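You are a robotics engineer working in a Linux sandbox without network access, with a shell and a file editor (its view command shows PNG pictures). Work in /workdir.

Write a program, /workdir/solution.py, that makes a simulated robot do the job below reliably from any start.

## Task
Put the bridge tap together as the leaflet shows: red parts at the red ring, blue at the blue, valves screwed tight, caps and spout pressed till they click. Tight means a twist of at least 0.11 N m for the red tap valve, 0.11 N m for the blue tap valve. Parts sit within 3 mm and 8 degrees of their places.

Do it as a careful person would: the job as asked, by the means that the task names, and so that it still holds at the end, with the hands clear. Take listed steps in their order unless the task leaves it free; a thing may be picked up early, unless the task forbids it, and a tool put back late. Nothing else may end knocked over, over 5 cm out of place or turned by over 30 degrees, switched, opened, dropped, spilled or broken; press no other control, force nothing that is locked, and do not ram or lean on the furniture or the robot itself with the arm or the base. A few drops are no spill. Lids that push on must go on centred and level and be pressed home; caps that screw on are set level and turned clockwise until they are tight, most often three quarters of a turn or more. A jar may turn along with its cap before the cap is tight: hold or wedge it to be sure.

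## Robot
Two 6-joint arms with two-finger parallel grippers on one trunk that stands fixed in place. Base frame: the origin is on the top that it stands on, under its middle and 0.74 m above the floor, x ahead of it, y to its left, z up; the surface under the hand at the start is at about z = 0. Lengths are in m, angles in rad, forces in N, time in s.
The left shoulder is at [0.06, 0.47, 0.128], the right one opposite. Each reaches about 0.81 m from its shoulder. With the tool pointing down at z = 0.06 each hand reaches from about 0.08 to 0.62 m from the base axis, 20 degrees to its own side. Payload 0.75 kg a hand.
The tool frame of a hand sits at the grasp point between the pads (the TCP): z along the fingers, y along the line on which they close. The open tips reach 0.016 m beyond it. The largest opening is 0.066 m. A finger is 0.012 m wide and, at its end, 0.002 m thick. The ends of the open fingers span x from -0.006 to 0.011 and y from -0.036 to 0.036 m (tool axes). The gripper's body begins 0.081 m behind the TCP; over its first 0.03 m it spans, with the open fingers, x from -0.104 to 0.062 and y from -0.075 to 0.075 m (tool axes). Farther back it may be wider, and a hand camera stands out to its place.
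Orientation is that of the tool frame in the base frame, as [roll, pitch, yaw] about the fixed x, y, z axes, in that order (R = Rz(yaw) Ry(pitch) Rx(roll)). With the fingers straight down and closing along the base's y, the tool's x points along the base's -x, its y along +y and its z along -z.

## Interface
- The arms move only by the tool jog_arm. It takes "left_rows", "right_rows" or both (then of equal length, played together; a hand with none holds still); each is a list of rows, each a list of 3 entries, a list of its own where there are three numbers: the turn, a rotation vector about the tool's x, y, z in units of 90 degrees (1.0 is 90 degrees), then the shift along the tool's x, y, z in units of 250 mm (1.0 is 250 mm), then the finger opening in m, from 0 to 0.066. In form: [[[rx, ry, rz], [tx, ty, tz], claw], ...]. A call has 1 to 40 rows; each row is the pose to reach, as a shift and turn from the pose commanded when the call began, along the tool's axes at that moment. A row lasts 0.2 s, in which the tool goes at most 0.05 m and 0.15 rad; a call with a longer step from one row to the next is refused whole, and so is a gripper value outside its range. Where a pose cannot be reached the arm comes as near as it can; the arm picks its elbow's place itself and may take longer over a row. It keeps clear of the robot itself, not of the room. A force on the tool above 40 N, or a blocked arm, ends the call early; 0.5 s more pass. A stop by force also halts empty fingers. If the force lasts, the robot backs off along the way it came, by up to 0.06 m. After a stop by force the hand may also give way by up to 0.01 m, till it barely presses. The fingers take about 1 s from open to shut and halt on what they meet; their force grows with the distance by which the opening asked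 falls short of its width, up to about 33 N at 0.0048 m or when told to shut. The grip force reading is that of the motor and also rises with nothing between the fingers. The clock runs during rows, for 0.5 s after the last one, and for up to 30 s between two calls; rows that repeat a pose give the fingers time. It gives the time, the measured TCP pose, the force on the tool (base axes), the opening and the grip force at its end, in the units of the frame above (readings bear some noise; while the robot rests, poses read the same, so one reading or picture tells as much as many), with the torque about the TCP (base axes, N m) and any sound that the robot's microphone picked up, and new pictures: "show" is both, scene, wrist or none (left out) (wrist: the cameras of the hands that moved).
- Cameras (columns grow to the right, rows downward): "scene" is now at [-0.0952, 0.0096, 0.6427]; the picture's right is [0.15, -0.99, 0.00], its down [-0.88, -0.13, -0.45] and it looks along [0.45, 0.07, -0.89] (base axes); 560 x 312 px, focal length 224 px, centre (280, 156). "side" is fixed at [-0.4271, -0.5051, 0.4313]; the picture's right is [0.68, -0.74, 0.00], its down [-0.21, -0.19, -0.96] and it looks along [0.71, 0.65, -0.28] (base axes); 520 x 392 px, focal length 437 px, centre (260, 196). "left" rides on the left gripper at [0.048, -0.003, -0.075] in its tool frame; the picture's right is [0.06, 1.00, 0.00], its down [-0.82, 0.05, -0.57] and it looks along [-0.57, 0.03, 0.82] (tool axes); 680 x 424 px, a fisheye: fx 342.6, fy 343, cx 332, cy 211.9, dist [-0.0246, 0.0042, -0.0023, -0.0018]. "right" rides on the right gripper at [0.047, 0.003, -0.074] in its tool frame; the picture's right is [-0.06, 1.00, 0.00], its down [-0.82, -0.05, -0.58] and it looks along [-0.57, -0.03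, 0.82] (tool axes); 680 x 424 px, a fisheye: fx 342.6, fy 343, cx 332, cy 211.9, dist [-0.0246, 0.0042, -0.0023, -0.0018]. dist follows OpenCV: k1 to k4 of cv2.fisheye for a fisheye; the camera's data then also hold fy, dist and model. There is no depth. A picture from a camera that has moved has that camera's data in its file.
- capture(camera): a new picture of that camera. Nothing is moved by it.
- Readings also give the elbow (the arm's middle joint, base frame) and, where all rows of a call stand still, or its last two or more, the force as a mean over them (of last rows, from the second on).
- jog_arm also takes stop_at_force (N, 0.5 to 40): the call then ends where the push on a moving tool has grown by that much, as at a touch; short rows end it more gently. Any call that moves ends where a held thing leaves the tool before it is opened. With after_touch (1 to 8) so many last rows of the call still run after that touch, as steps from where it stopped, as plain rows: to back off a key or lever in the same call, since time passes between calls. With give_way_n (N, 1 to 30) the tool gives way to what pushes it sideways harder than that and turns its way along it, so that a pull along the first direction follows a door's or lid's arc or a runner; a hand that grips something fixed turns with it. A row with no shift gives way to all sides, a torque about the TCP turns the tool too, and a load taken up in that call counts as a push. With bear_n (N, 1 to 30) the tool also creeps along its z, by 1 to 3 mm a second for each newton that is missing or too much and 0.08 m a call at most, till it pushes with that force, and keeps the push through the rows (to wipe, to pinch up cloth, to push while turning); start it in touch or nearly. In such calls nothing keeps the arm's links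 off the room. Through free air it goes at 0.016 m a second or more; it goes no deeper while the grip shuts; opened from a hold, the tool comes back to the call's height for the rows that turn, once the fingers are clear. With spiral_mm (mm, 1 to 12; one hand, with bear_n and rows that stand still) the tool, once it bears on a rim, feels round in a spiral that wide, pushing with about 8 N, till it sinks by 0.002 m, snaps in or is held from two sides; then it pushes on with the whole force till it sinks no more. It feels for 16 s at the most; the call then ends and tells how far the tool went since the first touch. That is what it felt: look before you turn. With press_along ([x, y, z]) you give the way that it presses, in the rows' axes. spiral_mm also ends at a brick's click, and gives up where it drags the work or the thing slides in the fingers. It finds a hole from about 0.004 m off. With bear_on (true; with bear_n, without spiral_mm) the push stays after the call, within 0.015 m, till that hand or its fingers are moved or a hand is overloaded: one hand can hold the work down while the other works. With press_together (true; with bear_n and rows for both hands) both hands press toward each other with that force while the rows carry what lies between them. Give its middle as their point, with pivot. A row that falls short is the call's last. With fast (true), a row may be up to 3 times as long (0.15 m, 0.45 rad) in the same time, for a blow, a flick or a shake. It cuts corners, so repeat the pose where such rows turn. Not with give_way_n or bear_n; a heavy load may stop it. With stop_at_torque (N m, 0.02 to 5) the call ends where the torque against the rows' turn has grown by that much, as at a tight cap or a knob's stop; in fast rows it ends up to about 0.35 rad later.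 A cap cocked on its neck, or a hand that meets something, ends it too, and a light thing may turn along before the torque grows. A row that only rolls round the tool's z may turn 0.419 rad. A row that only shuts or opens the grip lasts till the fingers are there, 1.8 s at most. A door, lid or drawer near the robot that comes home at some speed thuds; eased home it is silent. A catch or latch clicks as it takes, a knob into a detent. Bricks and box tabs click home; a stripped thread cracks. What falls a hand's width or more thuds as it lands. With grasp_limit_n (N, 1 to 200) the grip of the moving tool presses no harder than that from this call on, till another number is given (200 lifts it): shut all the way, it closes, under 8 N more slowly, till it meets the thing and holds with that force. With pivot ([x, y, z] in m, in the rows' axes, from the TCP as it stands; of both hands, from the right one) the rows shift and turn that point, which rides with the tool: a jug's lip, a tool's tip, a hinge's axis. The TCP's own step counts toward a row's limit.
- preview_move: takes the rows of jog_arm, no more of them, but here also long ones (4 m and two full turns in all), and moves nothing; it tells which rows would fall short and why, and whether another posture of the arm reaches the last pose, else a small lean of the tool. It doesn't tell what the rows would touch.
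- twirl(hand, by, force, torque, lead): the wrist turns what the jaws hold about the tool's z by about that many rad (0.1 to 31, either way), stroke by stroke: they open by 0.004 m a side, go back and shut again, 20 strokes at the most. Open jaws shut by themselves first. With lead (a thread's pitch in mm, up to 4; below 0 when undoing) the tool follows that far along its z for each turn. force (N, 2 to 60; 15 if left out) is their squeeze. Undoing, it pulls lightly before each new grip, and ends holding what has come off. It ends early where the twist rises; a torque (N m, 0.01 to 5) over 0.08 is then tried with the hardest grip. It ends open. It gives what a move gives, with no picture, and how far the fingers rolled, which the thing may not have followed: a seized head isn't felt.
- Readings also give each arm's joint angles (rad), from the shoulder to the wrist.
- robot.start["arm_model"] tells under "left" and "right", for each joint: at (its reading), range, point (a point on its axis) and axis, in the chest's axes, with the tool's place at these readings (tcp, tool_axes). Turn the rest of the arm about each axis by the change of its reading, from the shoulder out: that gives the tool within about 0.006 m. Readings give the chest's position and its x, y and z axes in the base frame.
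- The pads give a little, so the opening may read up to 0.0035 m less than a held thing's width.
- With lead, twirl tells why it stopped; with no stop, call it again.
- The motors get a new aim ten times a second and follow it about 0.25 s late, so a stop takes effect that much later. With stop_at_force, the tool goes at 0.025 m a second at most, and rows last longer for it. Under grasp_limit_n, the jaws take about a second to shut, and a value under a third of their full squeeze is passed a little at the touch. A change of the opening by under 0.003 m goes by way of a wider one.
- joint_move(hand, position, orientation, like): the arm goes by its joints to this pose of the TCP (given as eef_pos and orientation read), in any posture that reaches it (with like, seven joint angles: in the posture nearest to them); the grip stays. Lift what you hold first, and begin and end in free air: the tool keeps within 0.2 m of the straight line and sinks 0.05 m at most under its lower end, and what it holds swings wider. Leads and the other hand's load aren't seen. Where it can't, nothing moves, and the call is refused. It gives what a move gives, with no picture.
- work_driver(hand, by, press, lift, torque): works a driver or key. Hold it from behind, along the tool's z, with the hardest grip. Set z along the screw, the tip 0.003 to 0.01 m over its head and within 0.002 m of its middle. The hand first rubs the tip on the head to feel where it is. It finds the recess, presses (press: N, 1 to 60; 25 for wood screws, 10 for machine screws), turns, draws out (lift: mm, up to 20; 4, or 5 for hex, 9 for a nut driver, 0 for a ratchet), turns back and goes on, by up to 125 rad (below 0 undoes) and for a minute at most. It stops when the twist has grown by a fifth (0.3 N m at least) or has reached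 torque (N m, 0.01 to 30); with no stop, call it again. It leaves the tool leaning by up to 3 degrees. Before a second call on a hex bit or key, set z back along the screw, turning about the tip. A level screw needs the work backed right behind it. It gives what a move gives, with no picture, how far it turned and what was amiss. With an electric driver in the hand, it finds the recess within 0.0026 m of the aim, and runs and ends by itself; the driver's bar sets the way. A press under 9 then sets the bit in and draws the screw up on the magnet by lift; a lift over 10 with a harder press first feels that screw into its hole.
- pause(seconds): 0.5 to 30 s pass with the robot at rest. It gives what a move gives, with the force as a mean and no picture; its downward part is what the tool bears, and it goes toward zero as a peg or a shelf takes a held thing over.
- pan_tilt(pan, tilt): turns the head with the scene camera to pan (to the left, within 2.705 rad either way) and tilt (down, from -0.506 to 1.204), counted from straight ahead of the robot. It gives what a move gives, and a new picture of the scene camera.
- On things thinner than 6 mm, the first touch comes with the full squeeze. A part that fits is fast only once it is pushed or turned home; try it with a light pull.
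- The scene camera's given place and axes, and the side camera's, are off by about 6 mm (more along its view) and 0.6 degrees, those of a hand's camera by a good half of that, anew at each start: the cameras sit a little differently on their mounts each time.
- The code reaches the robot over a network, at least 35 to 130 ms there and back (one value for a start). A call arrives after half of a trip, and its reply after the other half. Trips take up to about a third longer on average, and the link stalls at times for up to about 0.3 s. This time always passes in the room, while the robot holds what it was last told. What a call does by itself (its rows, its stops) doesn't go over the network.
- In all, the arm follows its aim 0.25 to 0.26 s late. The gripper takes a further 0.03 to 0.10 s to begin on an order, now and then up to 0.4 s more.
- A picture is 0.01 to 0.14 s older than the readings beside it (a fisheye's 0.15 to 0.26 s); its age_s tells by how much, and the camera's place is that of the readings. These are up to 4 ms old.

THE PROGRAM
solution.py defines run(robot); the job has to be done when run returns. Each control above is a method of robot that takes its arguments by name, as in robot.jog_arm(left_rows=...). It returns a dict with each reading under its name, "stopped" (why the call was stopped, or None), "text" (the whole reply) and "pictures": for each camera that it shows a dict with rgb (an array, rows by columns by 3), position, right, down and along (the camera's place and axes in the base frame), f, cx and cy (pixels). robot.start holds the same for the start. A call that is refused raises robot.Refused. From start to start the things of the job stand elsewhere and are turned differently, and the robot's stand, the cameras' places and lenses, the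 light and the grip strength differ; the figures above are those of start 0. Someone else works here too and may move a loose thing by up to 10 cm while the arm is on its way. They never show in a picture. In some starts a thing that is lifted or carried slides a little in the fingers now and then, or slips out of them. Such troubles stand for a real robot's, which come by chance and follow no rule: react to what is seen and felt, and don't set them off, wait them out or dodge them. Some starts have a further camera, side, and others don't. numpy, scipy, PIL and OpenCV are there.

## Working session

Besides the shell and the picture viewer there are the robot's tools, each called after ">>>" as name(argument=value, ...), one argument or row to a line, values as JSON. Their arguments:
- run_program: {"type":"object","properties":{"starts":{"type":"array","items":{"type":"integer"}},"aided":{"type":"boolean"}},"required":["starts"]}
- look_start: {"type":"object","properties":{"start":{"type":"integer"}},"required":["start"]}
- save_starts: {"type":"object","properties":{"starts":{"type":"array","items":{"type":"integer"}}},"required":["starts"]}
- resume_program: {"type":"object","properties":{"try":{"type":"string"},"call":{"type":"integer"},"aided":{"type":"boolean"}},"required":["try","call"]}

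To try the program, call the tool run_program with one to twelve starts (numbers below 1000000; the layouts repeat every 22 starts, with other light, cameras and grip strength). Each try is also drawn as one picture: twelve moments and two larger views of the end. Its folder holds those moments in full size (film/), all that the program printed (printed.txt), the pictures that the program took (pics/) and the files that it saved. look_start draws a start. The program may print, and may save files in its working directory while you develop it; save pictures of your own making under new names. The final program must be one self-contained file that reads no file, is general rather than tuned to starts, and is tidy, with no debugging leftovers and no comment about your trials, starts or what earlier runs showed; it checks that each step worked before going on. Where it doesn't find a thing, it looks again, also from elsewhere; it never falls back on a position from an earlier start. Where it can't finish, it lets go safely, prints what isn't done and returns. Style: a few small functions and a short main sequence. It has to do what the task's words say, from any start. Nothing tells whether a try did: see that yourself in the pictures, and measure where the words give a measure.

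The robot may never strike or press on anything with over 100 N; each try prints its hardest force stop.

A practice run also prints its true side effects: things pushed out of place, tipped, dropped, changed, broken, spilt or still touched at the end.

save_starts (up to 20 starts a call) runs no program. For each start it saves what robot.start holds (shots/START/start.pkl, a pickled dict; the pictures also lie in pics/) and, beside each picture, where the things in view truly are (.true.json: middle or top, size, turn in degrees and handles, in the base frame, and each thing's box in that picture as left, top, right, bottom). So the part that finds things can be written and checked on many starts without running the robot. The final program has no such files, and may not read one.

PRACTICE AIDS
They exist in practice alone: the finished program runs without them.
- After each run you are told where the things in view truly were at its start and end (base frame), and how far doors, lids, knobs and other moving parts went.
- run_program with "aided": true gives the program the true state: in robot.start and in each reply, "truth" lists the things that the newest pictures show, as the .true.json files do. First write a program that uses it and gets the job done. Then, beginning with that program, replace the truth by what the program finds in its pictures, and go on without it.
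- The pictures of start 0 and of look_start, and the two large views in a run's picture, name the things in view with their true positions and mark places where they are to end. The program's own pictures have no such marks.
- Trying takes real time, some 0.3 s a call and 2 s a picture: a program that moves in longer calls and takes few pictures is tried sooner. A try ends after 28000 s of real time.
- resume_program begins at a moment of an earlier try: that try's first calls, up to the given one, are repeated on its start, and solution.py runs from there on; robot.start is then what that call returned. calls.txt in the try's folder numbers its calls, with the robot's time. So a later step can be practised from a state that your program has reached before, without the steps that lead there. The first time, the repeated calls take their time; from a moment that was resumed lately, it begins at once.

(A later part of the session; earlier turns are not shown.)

>>> run_program(
  starts=[184,185,186,187,188,189,190,191,192,193,194],
)

```text
start 184: the program ran to its end; ended at 1936 s after 768 calls; force stops 0; side effects: none; picture: runs/056_start184/film.png
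truly, at the start (base frame, m): bridge tap body middle [0.244, -0.03, 0.047], turned -152.0 degrees; valve shroud middle [0.244, 0.279, 0.022], turned -93.0 degrees; cross head middle [0.252, 0.354, 0.019], turned 21.0 degrees; valve shroud middle [0.351, 0.289, 0.022], turned -113.0 degrees; cross head middle [0.206, 0.187, 0.019], turned 168.0 degrees; red tap valve middle [0.45, 0.292, 0.05], turned -90.0 degrees; red index cap middle [0.24, -0.254, 0.017], turned 17.0 degrees; blue tap valve middle [0.499, 0.229, 0.041], turned 29.0 degrees; blue index cap middle [0.358, -0.236, 0.017], turned 150.0 degrees; swan neck spout middle [0.367, -0.375, 0.102], turned -90.0 degrees; bridge tap parts board middle [0.325, 0.275, 0.021], turned -90.0 degrees; bridge tap parts board middle [0.325, -0.335, 0.05], turned -90.0 degrees; bridge tap leaflet middle [0.613, -0.041, 0.133], turned -83.0 degrees
truly, at the end (base frame, m): bridge tap body middle [0.244, -0.03, 0.047], turned -151.0 degrees; valve shroud middle [0.178, -0.067, 0.099], turned -111.0 degrees; cross head middle [0.309, 0.006, 0.122], turned 28.0 degrees; valve shroud middle [0.309, 0.005, 0.099], turned -159.0 degrees; cross head middle [0.178, -0.067, 0.122], turned 118.0 degrees; red tap valve middle [0.31, 0.006, 0.099], turned -163.0 degrees; red index cap middle [0.31, 0.006, 0.14], turned 67.0 degrees; blue tap valve middle [0.178, -0.066, 0.099], turned -31.0 degrees; blue index cap middle [0.178, -0.066, 0.14], turned -172.0 degrees; swan neck spout middle [0.218, 0.016, 0.157], turned -151.0 degrees; bridge tap parts board middle [0.325, -0.335, 0.05], turned -90.0 degrees; bridge tap parts board middle [0.325, 0.275, 0.021], turned -90.0 degrees; brown spares box left lid wing middle [0.439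, -0.709, 0.002], turned to 0.0 degrees (shut 90.0, open 0.0); brown spares box tuck flap middle [0.56, -0.618, 0.002], turned to -0.0 degrees (shut 90.0, open 0.0)
truly, parts that move: brown spares box left lid wing turns from 90 (shut) to 0 (open) degrees: 0 at the start, 0 to 0 on the way, 0 at the end; brown spares box tuck flap turns from 90 (shut) to 0 (open) degrees: -0 at the start, -0 to -0 on the way, -0 at the end; brown spares box lid turns from 90 (shut) to 0 (open) degrees: -0 at the start, -0 to -0 on the way, -0 at the end
Trouble: the cross head has left the fingers.
Trouble: the spout does not go on.
The tap is together.

start 185: the program ran to its end; ended at 1155 s after 497 calls; force stops 0; side effects: none; picture: runs/056_start185/film.png
truly, at the start (base frame, m): bridge tap body middle [0.224, -0.026, 0.047], turned -149.0 degrees; valve shroud middle [0.483, 0.245, 0.02], turned -129.0 degrees; cross head middle [0.277, 0.396, 0.019], turned 54.0 degrees; valve shroud middle [0.066, 0.278, 0.013], turned -131.0 degrees; cross head middle [0.198, 0.184, 0.019], turned 138.0 degrees; red tap valve middle [0.444, 0.321, 0.05], turned 1.0 degrees; red index cap middle [0.268, -0.203, 0.008], turned 33.0 degrees; blue tap valve middle [0.369, 0.242, 0.053], turned 20.0 degrees; blue index cap middle [0.447, -0.314, 0.017], turned 106.0 degrees; swan neck spout middle [0.385, -0.42, 0.102], turned -88.0 degrees; bridge tap parts board middle [0.325, 0.275, 0.021], turned -90.0 degrees; bridge tap leaflet middle [0.615, -0.019, 0.133], turned -92.0 degrees; bridge tap parts board middle [0.342, -0.382, 0.05], turned -88.0 degrees
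truly, at the end (base frame, m): bridge tap body middle [0.224, -0.026, 0.047], turned -150.0 degrees; valve shroud middle [0.289, 0.012, 0.099], turned -145.0 degrees; cross head middle [0.288, 0.012, 0.122], turned 31.0 degrees; valve shroud middle [0.16, -0.064, 0.099], turned 122.0 degrees; cross head middle [0.16, -0.064, 0.122], turned 121.0 degrees; red tap valve middle [0.288, 0.012, 0.099], turned -74.0 degrees; red index cap middle [0.288, 0.012, 0.14], turned 61.0 degrees; blue tap valve middle [0.159, -0.064, 0.099], turned -44.0 degrees; blue index cap middle [0.159, -0.064, 0.14], turned 100.0 degrees; swan neck spout middle [0.198, 0.021, 0.157], turned -151.0 degrees; bridge tap parts board middle [0.342, -0.382, 0.05], turned -88.0 degrees; bridge tap parts board middle [0.325, 0.275, 0.021], turned -90.0 degrees; brown spares box left lid wing middle [0.439, -0.709, 0.002], turned to 0.0 degrees (shut 90.0, open 0.0); brown spares box tuck flap middle [0.56, -0.618, 0.002], turned to -0.0 degrees (shut 90.0, open 0.0); brown spares box lid middle [0.56, -0.711, 0.002], turned to -0.0 degrees (shut 90.0, open 0.0)
truly, parts that move: brown spares box left lid wing turns from 90 (shut) to 0 (open) degrees: 0 at the start, 0 to 0 on the way, 0 at the end; brown spares box tuck flap turns from 90 (shut) to 0 (open) degrees: -0 at the start, -0 to -0 on the way, -0 at the end; brown spares box lid turns from 90 (shut) to 0 (open) degrees: -0 at the start, -0 to -0 on the way, -0 at the end
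Trouble: the shroud has left the fingers.
The tap is together.

start 186: the program ran to its end; ended at 1189 s after 529 calls; force stops 0; side effects: none; picture: runs/056_start186/film.png
truly, at the start (base frame, m): bridge tap body middle [0.276, -0.027, 0.047], turned -26.0 degrees; valve shroud middle [0.064, 0.259, 0.013], turned 87.0 degrees; cross head middle [0.399, 0.159, 0.019], turned -34.0 degrees; valve shroud middle [0.267, 0.356, 0.022], turned 174.0 degrees; cross head middle [0.223, 0.164, 0.019], turned 96.0 degrees; red tap valve middle [0.367, 0.309, 0.052], turned 48.0 degrees; red index cap middle [0.303, -0.187, 0.008], turned 23.0 degrees; blue tap valve middle [0.462, 0.282, 0.05], turned -161.0 degrees; blue index cap middle [0.433, -0.337, 0.017], turned -137.0 degrees; swan neck spout middle [0.351, -0.412, 0.102], turned -93.0 degrees; bridge tap parts board middle [0.325, 0.275, 0.021], turned -90.0 degrees; bridge tap leaflet middle [0.603, -0.028, 0.133], turned -89.0 degrees; bridge tap parts board middle [0.311, -0.37, 0.05], turned -93.0 degrees
truly, at the end (base frame, m): bridge tap body middle [0.275, -0.027, 0.047], turned -27.0 degrees; valve shroud middle [0.343, -0.061, 0.099], turned -118.0 degrees; cross head middle [0.209, 0.007, 0.122], turned 154.0 degrees; valve shroud middle [0.208, 0.006, 0.099], turned 103.0 degrees; cross head middle [0.343, -0.06, 0.122], turned 63.0 degrees; red tap valve middle [0.208, 0.007, 0.099], turned 4.0 degrees; red index cap middle [0.208, 0.007, 0.14], turned 13.0 degrees; blue tap valve middle [0.342, -0.061, 0.099], turned 133.0 degrees; blue index cap middle [0.342, -0.061, 0.14], turned -87.0 degrees; swan neck spout middle [0.252, -0.075, 0.157], turned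 -26.0 degrees; bridge tap parts board middle [0.311, -0.37, 0.05], turned -93.0 degrees; bridge tap parts board middle [0.325, 0.275, 0.021], turned -90.0 degrees; brown spares box left lid wing middle [0.439, -0.709, 0.002], turned to 0.0 degrees (shut 90.0, open 0.0); brown spares box tuck flap middle [0.56, -0.618, 0.002], turned to -0.0 degrees (shut 90.0, open 0.0)
truly, parts that move: brown spares box left lid wing turns from 90 (shut) to 0 (open) degrees: 0 at the start, 0 to 0 on the way, 0 at the end; brown spares box tuck flap turns from 90 (shut) to 0 (open) degrees: -0 at the start, -0 to -0 on the way, -0 at the end; brown spares box lid turns from 90 (shut) to 0 (open) degrees: -0 at the start, -0 to -0 on the way, -0 at the end; brown spares box left back ear turns from 90 (shut) to 0 (open) degrees: 0 at the start, 0 to 0 on the way, 0 at the end
The tap is together.

start 187: the program ran to its end; ended at 1053 s after 466 calls; force stops 0; side effects: none; picture: runs/056_start187/film.png
truly, at the start (base frame, m): bridge tap body middle [0.297, 0.11, 0.047], turned -85.0 degrees; valve shroud middle [0.468, 0.44, 0.022], turned 148.0 degrees; cross head middle [0.343, 0.4, 0.019], turned -104.0 degrees; valve shroud middle [0.427, 0.304, 0.022], turned 145.0 degrees; cross head middle [0.125, 0.235, 0.01], turned 126.0 degrees; red tap valve middle [0.293, 0.522, 0.05], turned -121.0 degrees; red index cap middle [0.278, -0.14, 0.017], turned -165.0 degrees; blue tap valve middle [0.336, 0.335, 0.05], turned 20.0 degrees; blue index cap middle [0.45, -0.152, 0.017], turned 147.0 degrees; swan neck spout middle [0.357, -0.22, 0.102], turned -85.0 degrees; bridge tap parts board middle [0.312, -0.184, 0.05], turned -85.0 degrees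; bridge tap leaflet middle [0.618, 0.056, 0.133], turned -79.0 degrees; bridge tap parts board middle [0.325, 0.425, 0.021], turned -90.0 degrees
truly, at the end (base frame, m): bridge tap body middle [0.294, 0.111, 0.047], turned -85.0 degrees; valve shroud middle [0.302, 0.037, 0.099], turned 94.0 degrees; cross head middle [0.288, 0.185, 0.122], turned -85.0 degrees; valve shroud middle [0.288, 0.186, 0.099], turned 159.0 degrees; cross head middle [0.301, 0.037, 0.122], turned -174.0 degrees; red tap valve middle [0.288, 0.186, 0.099], turned -128.0 degrees; red index cap middle [0.288, 0.186, 0.14], turned -160.0 degrees; blue tap valve middle [0.301, 0.037, 0.099], turned 4.0 degrees; blue index cap middle [0.301, 0.037, 0.14], turned -117.0 degrees; swan neck spout middle [0.241, 0.106, 0.157], turned -84.0 degrees; bridge tap parts board middle [0.325, 0.425, 0.021], turned -90.0 degrees; brown spares box left lid wing middle [0.439, -0.559, 0.002], turned to 0.0 degrees (shut 90.0, open 0.0); brown spares box left back ear middle [0.425, -0.658, 0.002], turned to 0.0 degrees (shut 90.0, open 0.0); brown spares box tuck flap middle [0.56, -0.468, 0.002], turned to -0.0 degrees (shut 90.0, open 0.0); brown spares box lid middle [0.56, -0.561, 0.002], turned to -0.0 degrees (shut 90.0, open 0.0); blue hinge carton middle [0.23, -0.73, 0.01], turned 86.0 degrees
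truly, parts that move: brown spares box left lid wing turns from 90 (shut) to 0 (open) degrees: 0 at the start, 0 to 0 on the way, 0 at the end; brown spares box left back ear turns from 90 (shut) to 0 (open) degrees: 0 at the start, 0 to 0 on the way, 0 at the end; brown spares box tuck flap turns from 90 (shut) to 0 (open) degrees: -0 at the start, -0 to -0 on the way, -0 at the end; brown spares box lid turns from 90 (shut) to 0 (open) degrees: -0 at the start, -0 to -0 on the way, -0 at the end
The tap is together.

start 188: the program ran to its end; ended at 1116 s after 484 calls; force stops 0; side effects: none; picture: runs/056_start188/film.png
truly, at the start (base frame, m): bridge tap body middle [0.258, 0.084, 0.047], turned 31.0 degrees; valve shroud middle [0.277, 0.441, 0.022], turned 151.0 degrees; cross head middle [0.564, 0.428, 0.01], turned -164.0 degrees; valve shroud middle [0.227, 0.381, 0.022], turned -9.0 degrees; cross head middle [0.187, 0.284, 0.019], turned 9.0 degrees; red tap valve middle [0.497, 0.364, 0.041], turned -12.0 degrees; red index cap middle [0.256, -0.13, 0.017], turned 171.0 degrees; blue tap valve middle [0.385, 0.269, 0.05], turned 26.0 degrees; blue index cap middle [0.433, -0.206, 0.017], turned -66.0 degrees; swan neck spout middle [0.344, -0.275, 0.102], turned -97.0 degrees; bridge tap parts board middle [0.308, -0.23, 0.05], turned -97.0 degrees; bridge tap parts board middle [0.325, 0.375, 0.021], turned -90.0 degrees; bridge tap leaflet middle [0.62, -0.001, 0.133], turned -82.0 degrees
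truly, at the end (base frame, m): bridge tap body middle [0.258, 0.085, 0.047], turned 31.0 degrees; valve shroud middle [0.323, 0.122, 0.099], turned 152.0 degrees; cross head middle [0.194, 0.047, 0.122], turned -150.0 degrees; valve shroud middle [0.193, 0.046, 0.099], turned -3.0 degrees; cross head middle [0.323, 0.122, 0.122], turned 30.0 degrees; red tap valve middle [0.193, 0.046, 0.099], turned -14.0 degrees; red index cap middle [0.193, 0.046, 0.14], turned -159.0 degrees; blue tap valve middle [0.323, 0.123, 0.099], turned 43.0 degrees; blue index cap middle [0.323, 0.123, 0.14], turned 39.0 degrees; swan neck spout middle [0.285, 0.039, 0.157], turned 30.0 degrees; bridge tap parts board middle [0.325, 0.375, 0.021], turned -90.0 degrees; brown spares box left lid wing middle [0.439, -0.609, 0.002], turned to 0.0 degrees (shut 90.0, open 0.0); bridge tap parts board middle [0.308, -0.23, 0.05], turned -97.0 degrees; brown spares box tuck flap middle [0.56, -0.518, 0.002], turned to -0.0 degrees (shut 90.0, open 0.0); brown spares box left back ear middle [0.425, -0.708, 0.002], turned to 0.0 degrees (shut 90.0, open 0.0); brown spares box lid middle [0.56, -0.611, 0.002], turned to -0.0 degrees (shut 90.0, open 0.0)
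truly, parts that move: brown spares box left lid wing turns from 90 (shut) to 0 (open) degrees: 0 at the start, 0 to 0 on the way, 0 at the end; brown spares box tuck flap turns from 90 (shut) to 0 (open) degrees: -0 at the start, -0 to -0 on the way, -0 at the end; brown spares box left back ear turns from 90 (shut) to 0 (open) degrees: 0 at the start, 0 to 0 on the way, 0 at the end; brown spares box lid turns from 90 (shut) to 0 (open) degrees: -0 at the start, -0 to -0 on the way, -0 at the end
Trouble: the fingers did not close well on the cross head.
The tap is together.

start 189: the program ran to its end; ended at 1160 s after 520 calls; force stops 0; side effects: none; picture: runs/056_start189/film.png
truly, at the start (base frame, m): bridge tap body middle [0.263, -0.034, 0.047], turned -122.0 degrees; valve shroud middle [0.335, 0.376, 0.022], turned 25.0 degrees; cross head middle [0.058, 0.308, 0.01], turned -28.0 degrees; valve shroud middle [0.399, 0.393, 0.022], turned 128.0 degrees; cross head middle [0.11, 0.195, 0.01], turned -82.0 degrees; red tap valve middle [0.473, 0.367, 0.05], turned -89.0 degrees; red index cap middle [0.311, -0.36, 0.017], turned -35.0 degrees; blue tap valve middle [0.422, 0.17, 0.05], turned -13.0 degrees; blue index cap middle [0.359, -0.327, 0.017], turned 176.0 degrees; swan neck spout middle [0.324, -0.419, 0.102], turned -98.0 degrees; bridge tap parts board middle [0.325, 0.275, 0.021], turned -90.0 degrees; bridge tap parts board middle [0.288, -0.374, 0.05], turned -98.0 degrees; bridge tap leaflet middle [0.614, -0.1, 0.133], turned -84.0 degrees
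truly, at the end (base frame, m): bridge tap body middle [0.26, -0.039, 0.047], turned -122.0 degrees; valve shroud middle [0.22, -0.104, 0.099], turned -6.0 degrees; cross head middle [0.299, 0.025, 0.122], turned -33.0 degrees; valve shroud middle [0.299, 0.025, 0.099], turned 140.0 degrees; cross head middle [0.22, -0.102, 0.122], turned -123.0 degrees; red tap valve middle [0.3, 0.024, 0.099], turned -121.0 degrees; red index cap middle [0.3, 0.024, 0.14], turned -173.0 degrees; blue tap valve middle [0.22, -0.103, 0.099], turned -15.0 degrees; blue index cap middle [0.22, -0.103, 0.14], turned -143.0 degrees; swan neck spout middle [0.215, -0.011, 0.157], turned -122.0 degrees; bridge tap parts board middle [0.288, -0.374, 0.05], turned -98.0 degrees; bridge tap parts board middle [0.325, 0.275, 0.021], turned -90.0 degrees; brown spares box left lid wing middle [0.439, -0.709, 0.002], turned to 0.0 degrees (shut 90.0, open 0.0); brown spares box tuck flap middle [0.56, -0.618, 0.002], turned to -0.0 degrees (shut 90.0, open 0.0)
truly, parts that move: brown spares box left lid wing turns from 90 (shut) to 0 (open) degrees: 0 at the start, 0 to 0 on the way, 0 at the end; brown spares box tuck flap turns from 90 (shut) to 0 (open) degrees: -0 at the start, -0 to -0 on the way, -0 at the end; brown spares box lid turns from 90 (shut) to 0 (open) degrees: -0 at the start, -0 to -0 on the way, -0 at the end; brown spares box left back ear turns from 90 (shut) to 0 (open) degrees: 0 at the start, 0 to 0 on the way, 0 at the end
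The tap is together.

start 190: the program ran to its end; ended at 1153 s after 477 calls; force stops 0; side effects: none; picture: runs/056_start190/film.png
truly, at the start (base frame, m): bridge tap body middle [0.236, 0.09, 0.047], turned 173.0 degrees; valve shroud middle [0.287, 0.503, 0.022], turned 86.0 degrees; cross head middle [0.35, 0.361, 0.019], turned 3.0 degrees; valve shroud middle [0.42, 0.243, 0.013], turned 146.0 degrees; cross head middle [0.536, 0.536, 0.01], turned 14.0 degrees; red tap valve middle [0.339, 0.482, 0.05], turned 101.0 degrees; red index cap middle [0.252, -0.151, 0.017], turned 104.0 degrees; blue tap valve middle [0.443, 0.39, 0.05], turned -94.0 degrees; blue index cap middle [0.277, -0.108, 0.017], turned -153.0 degrees; swan neck spout middle [0.308, -0.231, 0.102], turned -88.0 degrees; bridge tap parts board middle [0.265, -0.193, 0.05], turned -88.0 degrees; bridge tap parts board middle [0.325, 0.425, 0.021], turned -90.0 degrees; bridge tap leaflet middle [0.619, 0.069, 0.133], turned -80.0 degrees
truly, at the end (base frame, m): bridge tap body middle [0.236, 0.092, 0.047], turned 173.0 degrees; valve shroud middle [0.31, 0.083, 0.099], turned 142.0 degrees; cross head middle [0.311, 0.083, 0.122], turned -6.0 degrees; valve shroud middle [0.162, 0.101, 0.099], turned 156.0 degrees; cross head middle [0.162, 0.1, 0.122], turned -7.0 degrees; red tap valve middle [0.311, 0.083, 0.099], turned 92.0 degrees; red index cap middle [0.311, 0.083, 0.14], turned 126.0 degrees; blue tap valve middle [0.162, 0.101, 0.099], turned -97.0 degrees; blue index cap middle [0.162, 0.101, 0.14], turned -145.0 degrees; swan neck spout middle [0.243, 0.145, 0.157], turned 173.0 degrees; bridge tap parts board middle [0.325, 0.425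, 0.021], turned -90.0 degrees; brown spares box left lid wing middle [0.439, -0.559, 0.002], turned to 0.0 degrees (shut 90.0, open 0.0); brown spares box left back ear middle [0.425, -0.658, 0.002], turned to 0.0 degrees (shut 90.0, open 0.0); brown spares box tuck flap middle [0.56, -0.468, 0.002], turned to -0.0 degrees (shut 90.0, open 0.0); bridge tap parts board middle [0.265, -0.193, 0.05], turned -88.0 degrees; brown spares box lid middle [0.56, -0.561, 0.002], turned to -0.0 degrees (shut 90.0, open 0.0)
truly, parts that move: brown spares box left lid wing turns from 90 (shut) to 0 (open) degrees: 0 at the start, 0 to 0 on the way, 0 at the end; brown spares box left back ear turns from 90 (shut) to 0 (open) degrees: 0 at the start, 0 to 0 on the way, 0 at the end; brown spares box tuck flap turns from 90 (shut) to 0 (open) degrees: -0 at the start, -0 to -0 on the way, -0 at the end; brown spares box lid turns from 90 (shut) to 0 (open) degrees: -0 at the start, -0 to -0 on the way, -0 at the end; brown spares box right lid wing turns from 90 (shut) to 0 (open) degrees: 0 at the start, 0 to 0 on the way, 0 at the end; brown spares box back wall turns from 90 (shut) to 0 (open) degrees: -0 at the start, -0 to -0 on the way, -0 at the end
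Trouble: the shroud is no longer where it was.
The tap is together.

start 191: the program ran to its end; ended at 1170 s after 506 calls; force stops 0; side effects: none; picture: runs/056_start191/film.png
truly, at the start (base frame, m): bridge tap body middle [0.249, 0.109, 0.047], turned -91.0 degrees; valve shroud middle [0.101, 0.342, 0.013], turned 37.0 degrees; cross head middle [0.21, 0.504, 0.019], turned 134.0 degrees; valve shroud middle [0.31, 0.307, 0.022], turned -48.0 degrees; cross head middle [0.18, 0.308, 0.019], turned 4.0 degrees; red tap valve middle [0.545, 0.496, 0.011], turned -102.0 degrees; red index cap middle [0.208, -0.098, 0.017], turned -67.0 degrees; blue tap valve middle [0.395, 0.28, 0.041], turned 38.0 degrees; blue index cap middle [0.341, -0.227, 0.017], turned -159.0 degrees; swan neck spout middle [0.326, -0.27, 0.102], turned -99.0 degrees; brown spares box left lid wing middle [0.439, -0.559, 0.002], turned to 0.0 degrees (shut 90.0, open 0.0); brown spares box tuck flap middle [0.56, -0.468, 0.002], turned to -0.0 degrees (shut 90.0, open 0.0); brown spares box lid middle [0.56, -0.561, 0.002], turned to -0.0 degrees (shut 90.0, open 0.0); brown spares box left back ear middle [0.425, -0.658, 0.002], turned to 0.0 degrees (shut 90.0, open 0.0); brown spares box back wall middle [0.56, -0.657, 0.002], turned to -0.0 degrees (shut 90.0, open 0.0); bridge tap parts board middle [0.291, -0.224, 0.05], turned -99.0 degrees
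truly, at the end (base frame, m): bridge tap body middle [0.244, 0.113, 0.047], turned -91.0 degrees; valve shroud middle [0.246, 0.188, 0.099], turned 35.0 degrees; cross head middle [0.246, 0.188, 0.122], turned 88.0 degrees; valve shroud middle [0.242, 0.037, 0.099], turned -49.0 degrees; cross head middle [0.242, 0.038, 0.122], turned -2.0 degrees; red tap valve middle [0.245, 0.188, 0.099], turned -48.0 degrees; red index cap middle [0.245, 0.188, 0.14], turned -38.0 degrees; blue tap valve middle [0.242, 0.038, 0.099], turned 44.0 degrees; blue index cap middle [0.242, 0.038, 0.14], turned -26.0 degrees; swan neck spout middle [0.19, 0.115, 0.157], turned -92.0 degrees; bridge tap parts board middle [0.325, 0.425, 0.021], turned -90.0 degrees; brown spares box left lid wing middle [0.439, -0.559, 0.002], turned to 0.0 degrees (shut 90.0, open 0.0); brown spares box left back ear middle [0.425, -0.658, 0.002], turned to 0.0 degrees (shut 90.0, open 0.0); bridge tap parts board middle [0.291, -0.224, 0.05], turned -99.0 degrees; brown spares box tuck flap middle [0.56, -0.468, 0.002], turned to -0.0 degrees (shut 90.0, open 0.0); brown spares box lid middle [0.56, -0.561, 0.002], turned to -0.0 degrees (shut 90.0, open 0.0)
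truly, parts that move: brown spares box left lid wing turns from 90 (shut) to 0 (open) degrees: 0 at the start, 0 to 0 on the way, 0 at the end; brown spares box tuck flap turns from 90 (shut) to 0 (open) degrees: -0 at the start, -0 to -0 on the way, -0 at the end; brown spares box lid turns from 90 (shut) to 0 (open) degrees: -0 at the start, -0 to -0 on the way, -0 at the end; brown spares box left back ear turns from 90 (shut) to 0 (open) degrees: 0 at the start, 0 to 0 on the way, 0 at the end; brown spares box back wall turns from 90 (shut) to 0 (open) degrees: -0 at the start, -0 to -0 on the way, -0 at the end; brown spares box right lid wing turns from 90 (shut) to 0 (open) degrees: 0 at the start, 0 to 0 on the way, 0 at the end
The tap is together.

start 192: the program ran to its end; ended at 1220 s after 567 calls; force stops 0; side effects: none; picture: runs/056_start192/film.png
truly, at the start (base frame, m): bridge tap body middle [0.231, -0.033, 0.047], turned -10.0 degrees; valve shroud middle [0.326, 0.264, 0.022], turned -2.0 degrees; cross head middle [0.486, 0.267, 0.014], turned -130.0 degrees; valve shroud middle [0.157, 0.262, 0.018], turned 174.0 degrees; cross head middle [0.063, 0.279, 0.01], turned 27.0 degrees; red tap valve middle [0.313, 0.341, 0.05], turned 23.0 degrees; red index cap middle [0.197, -0.315, 0.017], turned -127.0 degrees; blue tap valve middle [0.405, 0.172, 0.053], turned -76.0 degrees; blue index cap middle [0.361, -0.288, 0.017], turned -145.0 degrees; swan neck spout middle [0.359, -0.403, 0.102], turned -92.0 degrees; bridge tap parts board middle [0.325, 0.275, 0.021], turned -90.0 degrees; bridge tap parts board middle [0.319, -0.362, 0.05], turned -92.0 degrees; bridge tap leaflet middle [0.613, -0.045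, 0.133], turned -97.0 degrees
truly, at the end (base frame, m): bridge tap body middle [0.231, -0.036, 0.047], turned -10.0 degrees; valve shroud middle [0.305, -0.05, 0.099], turned -21.0 degrees; cross head middle [0.157, -0.024, 0.122], turned 170.0 degrees; valve shroud middle [0.157, -0.023, 0.099], turned -135.0 degrees; cross head middle [0.304, -0.049, 0.122], turned 170.0 degrees; red tap valve middle [0.157, -0.023, 0.099], turned -41.0 degrees; red index cap middle [0.157, -0.023, 0.14], turned -151.0 degrees; blue tap valve middle [0.305, -0.049, 0.099], turned -24.0 degrees; blue index cap middle [0.305, -0.049, 0.14], turned -39.0 degrees; swan neck spout middle [0.221, -0.088, 0.157], turned -11.0 degrees; bridge tap parts board middle [0.319, -0.362, 0.05], turned -92.0 degrees; bridge tap parts board middle [0.325, 0.275, 0.021], turned -90.0 degrees; brown spares box left lid wing middle [0.439, -0.709, 0.002], turned to 0.0 degrees (shut 90.0, open 0.0); brown spares box tuck flap middle [0.56, -0.618, 0.002], turned to -0.0 degrees (shut 90.0, open 0.0); brown spares box lid middle [0.56, -0.711, 0.002], turned to -0.0 degrees (shut 90.0, open 0.0)
truly, parts that move: brown spares box left lid wing turns from 90 (shut) to 0 (open) degrees: 0 at the start, 0 to 0 on the way, 0 at the end; brown spares box tuck flap turns from 90 (shut) to 0 (open) degrees: -0 at the start, -0 to -0 on the way, -0 at the end; brown spares box lid turns from 90 (shut) to 0 (open) degrees: -0 at the start, -0 to -0 on the way, -0 at the end
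Trouble: the cap is no longer where it was.
The tap is together.

start 193: the program ran to its end; ended at 1276 s after 546 calls; force stops 0; side effects: none; picture: runs/056_start193/film.png
truly, at the start (base frame, m): bridge tap body middle [0.189, 0.203, 0.047], turned -157.0 degrees; valve shroud middle [0.522, 0.528, 0.013], turned 64.0 degrees; cross head middle [0.18, 0.586, 0.019], turned 24.0 degrees; valve shroud middle [0.441, 0.109, 0.013], turned 150.0 degrees; cross head middle [0.276, 0.54, 0.019], turned 155.0 degrees; red tap valve middle [0.438, 0.508, 0.05], turned 166.0 degrees; red index cap middle [0.202, -0.114, 0.017], turned -11.0 degrees; blue tap valve middle [0.484, 0.443, 0.041], turned -112.0 degrees; blue index cap middle [0.305, -0.037, 0.017], turned 60.0 degrees; swan neck spout middle [0.349, -0.169, 0.102], turned -82.0 degrees; brown spares box left lid wing middle [0.439, -0.509, 0.002], turned to 0.0 degrees (shut 90.0, open 0.0); brown spares box left back ear middle [0.425, -0.608, 0.002], turned to 0.0 degrees (shut 90.0, open 0.0); brown spares box lid middle [0.56, -0.511, 0.002], turned to -0.0 degrees (shut 90.0, open 0.0); brown spares box tuck flap middle [0.56, -0.418, 0.002], turned to -0.0 degrees (shut 90.0, open 0.0); brown spares box back wall middle [0.56, -0.607, 0.002], turned to -0.0 degrees (shut 90.0, open 0.0); brown spares box left wall top middle [0.385, -0.705, 0.002], turned to 0.0 degrees (shut 90.0, open 0.0)
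truly, at the end (base frame, m): bridge tap body middle [0.187, 0.206, 0.047], turned -158.0 degrees; valve shroud middle [0.118, 0.177, 0.099], turned 35.0 degrees; cross head middle [0.257, 0.234, 0.122], turned 21.0 degrees; valve shroud middle [0.257, 0.235, 0.099], turned 168.0 degrees; cross head middle [0.117, 0.178, 0.122], turned 111.0 degrees; red tap valve middle [0.257, 0.234, 0.099], turned 144.0 degrees; red index cap middle [0.257, 0.234, 0.14], turned -36.0 degrees; blue tap valve middle [0.118, 0.178, 0.099], turned -128.0 degrees; blue index cap middle [0.118, 0.178, 0.14], turned 98.0 degrees; swan neck spout middle [0.168, 0.256, 0.157], turned -158.0 degrees; bridge tap parts board middle [0.316, 0.485, 0.021], turned -89.0 degrees; brown spares box left lid wing middle [0.439, -0.509, 0.002], turned to 0.0 degrees (shut 90.0, open 0.0); brown spares box left back ear middle [0.425, -0.608, 0.002], turned to 0.0 degrees (shut 90.0, open 0.0); blue hinge carton middle [0.23, -0.68, 0.01], turned 86.0 degrees; brown spares box left inner wall middle [0.351, -0.705, 0.002], turned to 0.0 degrees (shut 90.0, open 0.0); brown spares box left wall top middle [0.385, -0.705, 0.002], turned to 0.0 degrees (shut 90.0, open 0.0)
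truly, parts that move: brown spares box left lid wing turns from 90 (shut) to 0 (open) degrees: 0 at the start, 0 to 0 on the way, 0 at the end; brown spares box left back ear turns from 90 (shut) to 0 (open) degrees: 0 at the start, 0 to 0 on the way, 0 at the end; brown spares box lid turns from 90 (shut) to 0 (open) degrees: -0 at the start, -0 to -0 on the way, -0 at the end; brown spares box tuck flap turns from 90 (shut) to 0 (open) degrees: -0 at the start, -0 to -0 on the way, -0 at the end; brown spares box back wall turns from 90 (shut) to 0 (open) degrees: -0 at the start, -0 to -0 on the way, -0 at the end; brown spares box left wall top turns from 90 (shut) to 0 (open) degrees: 0 at the start, 0 to 0 on the way, 0 at the end; brown spares box left inner wall turns from 90 (shut) to 0 (open) degrees: 0 at the start, 0 to 0 on the way, 0 at the end; brown spares box right lid wing turns from 90 (shut) to 0 (open) degrees: 0 at the start, 0 to 0 on the way, 0 at the end
The tap is together.

start 194: the program ran to its end; ended at 1059 s after 462 calls; force stops 0; side effects: none; picture: runs/056_start194/film.png
truly, at the start (base frame, m): bridge tap body middle [0.258, -0.01, 0.047], turned -156.0 degrees; valve shroud middle [0.317, 0.165, 0.013], turned 71.0 degrees; cross head middle [0.243, 0.489, 0.01], turned 53.0 degrees; valve shroud middle [0.132, 0.191, 0.013], turned 126.0 degrees; cross head middle [0.237, 0.167, 0.01], turned -10.0 degrees; red tap valve middle [0.366, 0.316, 0.05], turned 89.0 degrees; red index cap middle [0.259, -0.206, 0.017], turned -145.0 degrees; blue tap valve middle [0.458, 0.298, 0.05], turned -67.0 degrees; blue index cap middle [0.371, -0.184, 0.017], turned 100.0 degrees; swan neck spout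 middle [0.355, -0.328, 0.102], turned -88.0 degrees; bridge tap parts board middle [0.325, 0.325, 0.021], turned -90.0 degrees; bridge tap parts board middle [0.312, -0.29, 0.05], turned -88.0 degrees; bridge tap leaflet middle [0.609, 0.094, 0.133], turned -94.0 degrees
truly, at the end (base frame, m): bridge tap body middle [0.257, -0.009, 0.047], turned -155.0 degrees; valve shroud middle [0.19, -0.041, 0.099], turned 66.0 degrees; cross head middle [0.326, 0.022, 0.122], turned 113.0 degrees; valve shroud middle [0.326, 0.022, 0.099], turned 135.0 degrees; cross head middle [0.19, -0.04, 0.122], turned -65.0 degrees; red tap valve middle [0.326, 0.022, 0.099], turned 68.0 degrees; red index cap middle [0.326, 0.022, 0.14], turned -122.0 degrees; blue tap valve middle [0.189, -0.04, 0.099], turned -141.0 degrees; blue index cap middle [0.189, -0.04, 0.14], turned 140.0 degrees; swan neck spout middle [0.236, 0.04, 0.157], turned -157.0 degrees; bridge tap parts board middle [0.325, 0.325, 0.021], turned -90.0 degrees; bridge tap parts board middle [0.312, -0.29, 0.05], turned -88.0 degrees; brown spares box left lid wing middle [0.439, -0.659, 0.002], turned to 0.0 degrees (shut 90.0, open 0.0); brown spares box tuck flap middle [0.56, -0.568, 0.002], turned to -0.0 degrees (shut 90.0, open 0.0); brown spares box lid middle [0.56, -0.661, 0.002], turned to -0.0 degrees (shut 90.0, open 0.0); brown spares box left back ear middle [0.425, -0.758, 0.002], turned to 0.0 degrees (shut 90.0, open 0.0)
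truly, parts that move: brown spares box left lid wing turns from 90 (shut) to 0 (open) degrees: 0 at the start, 0 to 0 on the way, 0 at the end; brown spares box left back ear turns from 90 (shut) to 0 (open) degrees: 0 at the start, 0 to 0 on the way, 0 at the end; brown spares box lid turns from 90 (shut) to 0 (open) degrees: -0 at the start, -0 to -0 on the way, -0 at the end; brown spares box tuck flap turns from 90 (shut) to 0 (open) degrees: -0 at the start, -0 to -0 on the way, -0 at the end
The tap is together.
```

```bash
cd /workdir && cat src/*.py | cmp - solution.py && echo same && wc -l solution.py && cp solution.py old/final_056.py && ls runs | tail -15 && ls runs/056_start184
```

```text
same
1655 solution.py
053_start182
054_start179
055_start102
055_start179
056_start184
056_start185
056_start186
056_start187
056_start188
056_start189
056_start190
056_start191
056_start192
056_start193
056_start194
calls.txt
film
film.png
pics
printed.txt
solution.py
```

View /workdir/runs/056_start184/film.png

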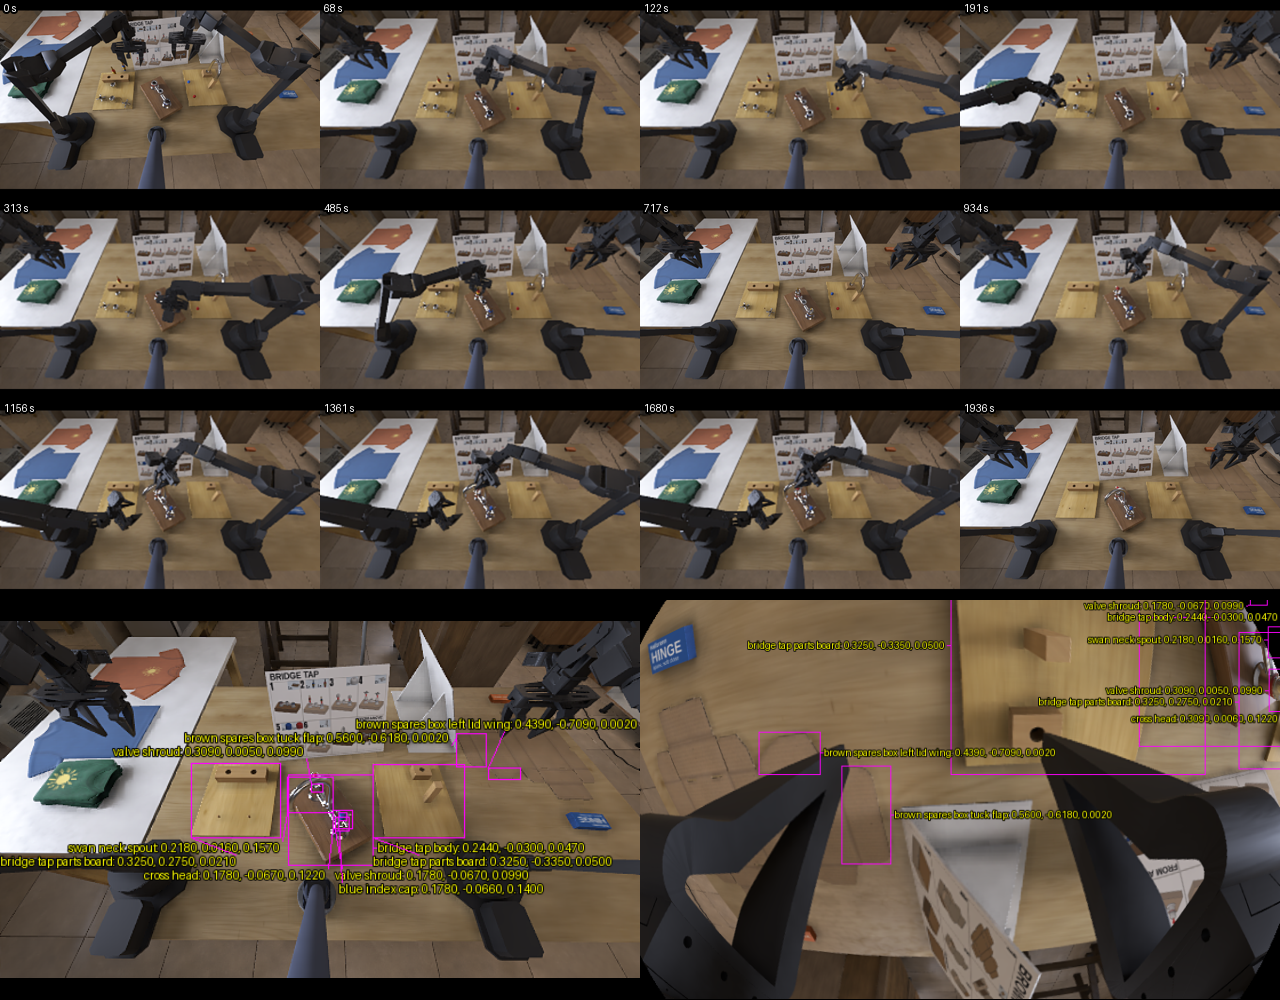

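```bash
cd /workdir && cat runs/056_start184/printed.txt | tail -40; echo ----; grep -n -i "twirl\|torque" solution.py | head -40
```

```text
Trouble: the cross head has left the fingers.
Trouble: the spout does not go on.
The tap is together.
----
1513:def turn(arm, angle, pace, torque):
1514:    """Turns the hand clockwise. Tells whether it met that torque on the way."""
1516:    arm.follow(arm.goal + np.outer(angles, np.eye(6)[5]), stop_at_torque=torque)
1517:    return "torque" in (arm.reply["stopped"] or "")
1562:    if arm.follow(arm.solve(free), stop_at_torque=0.3):
```

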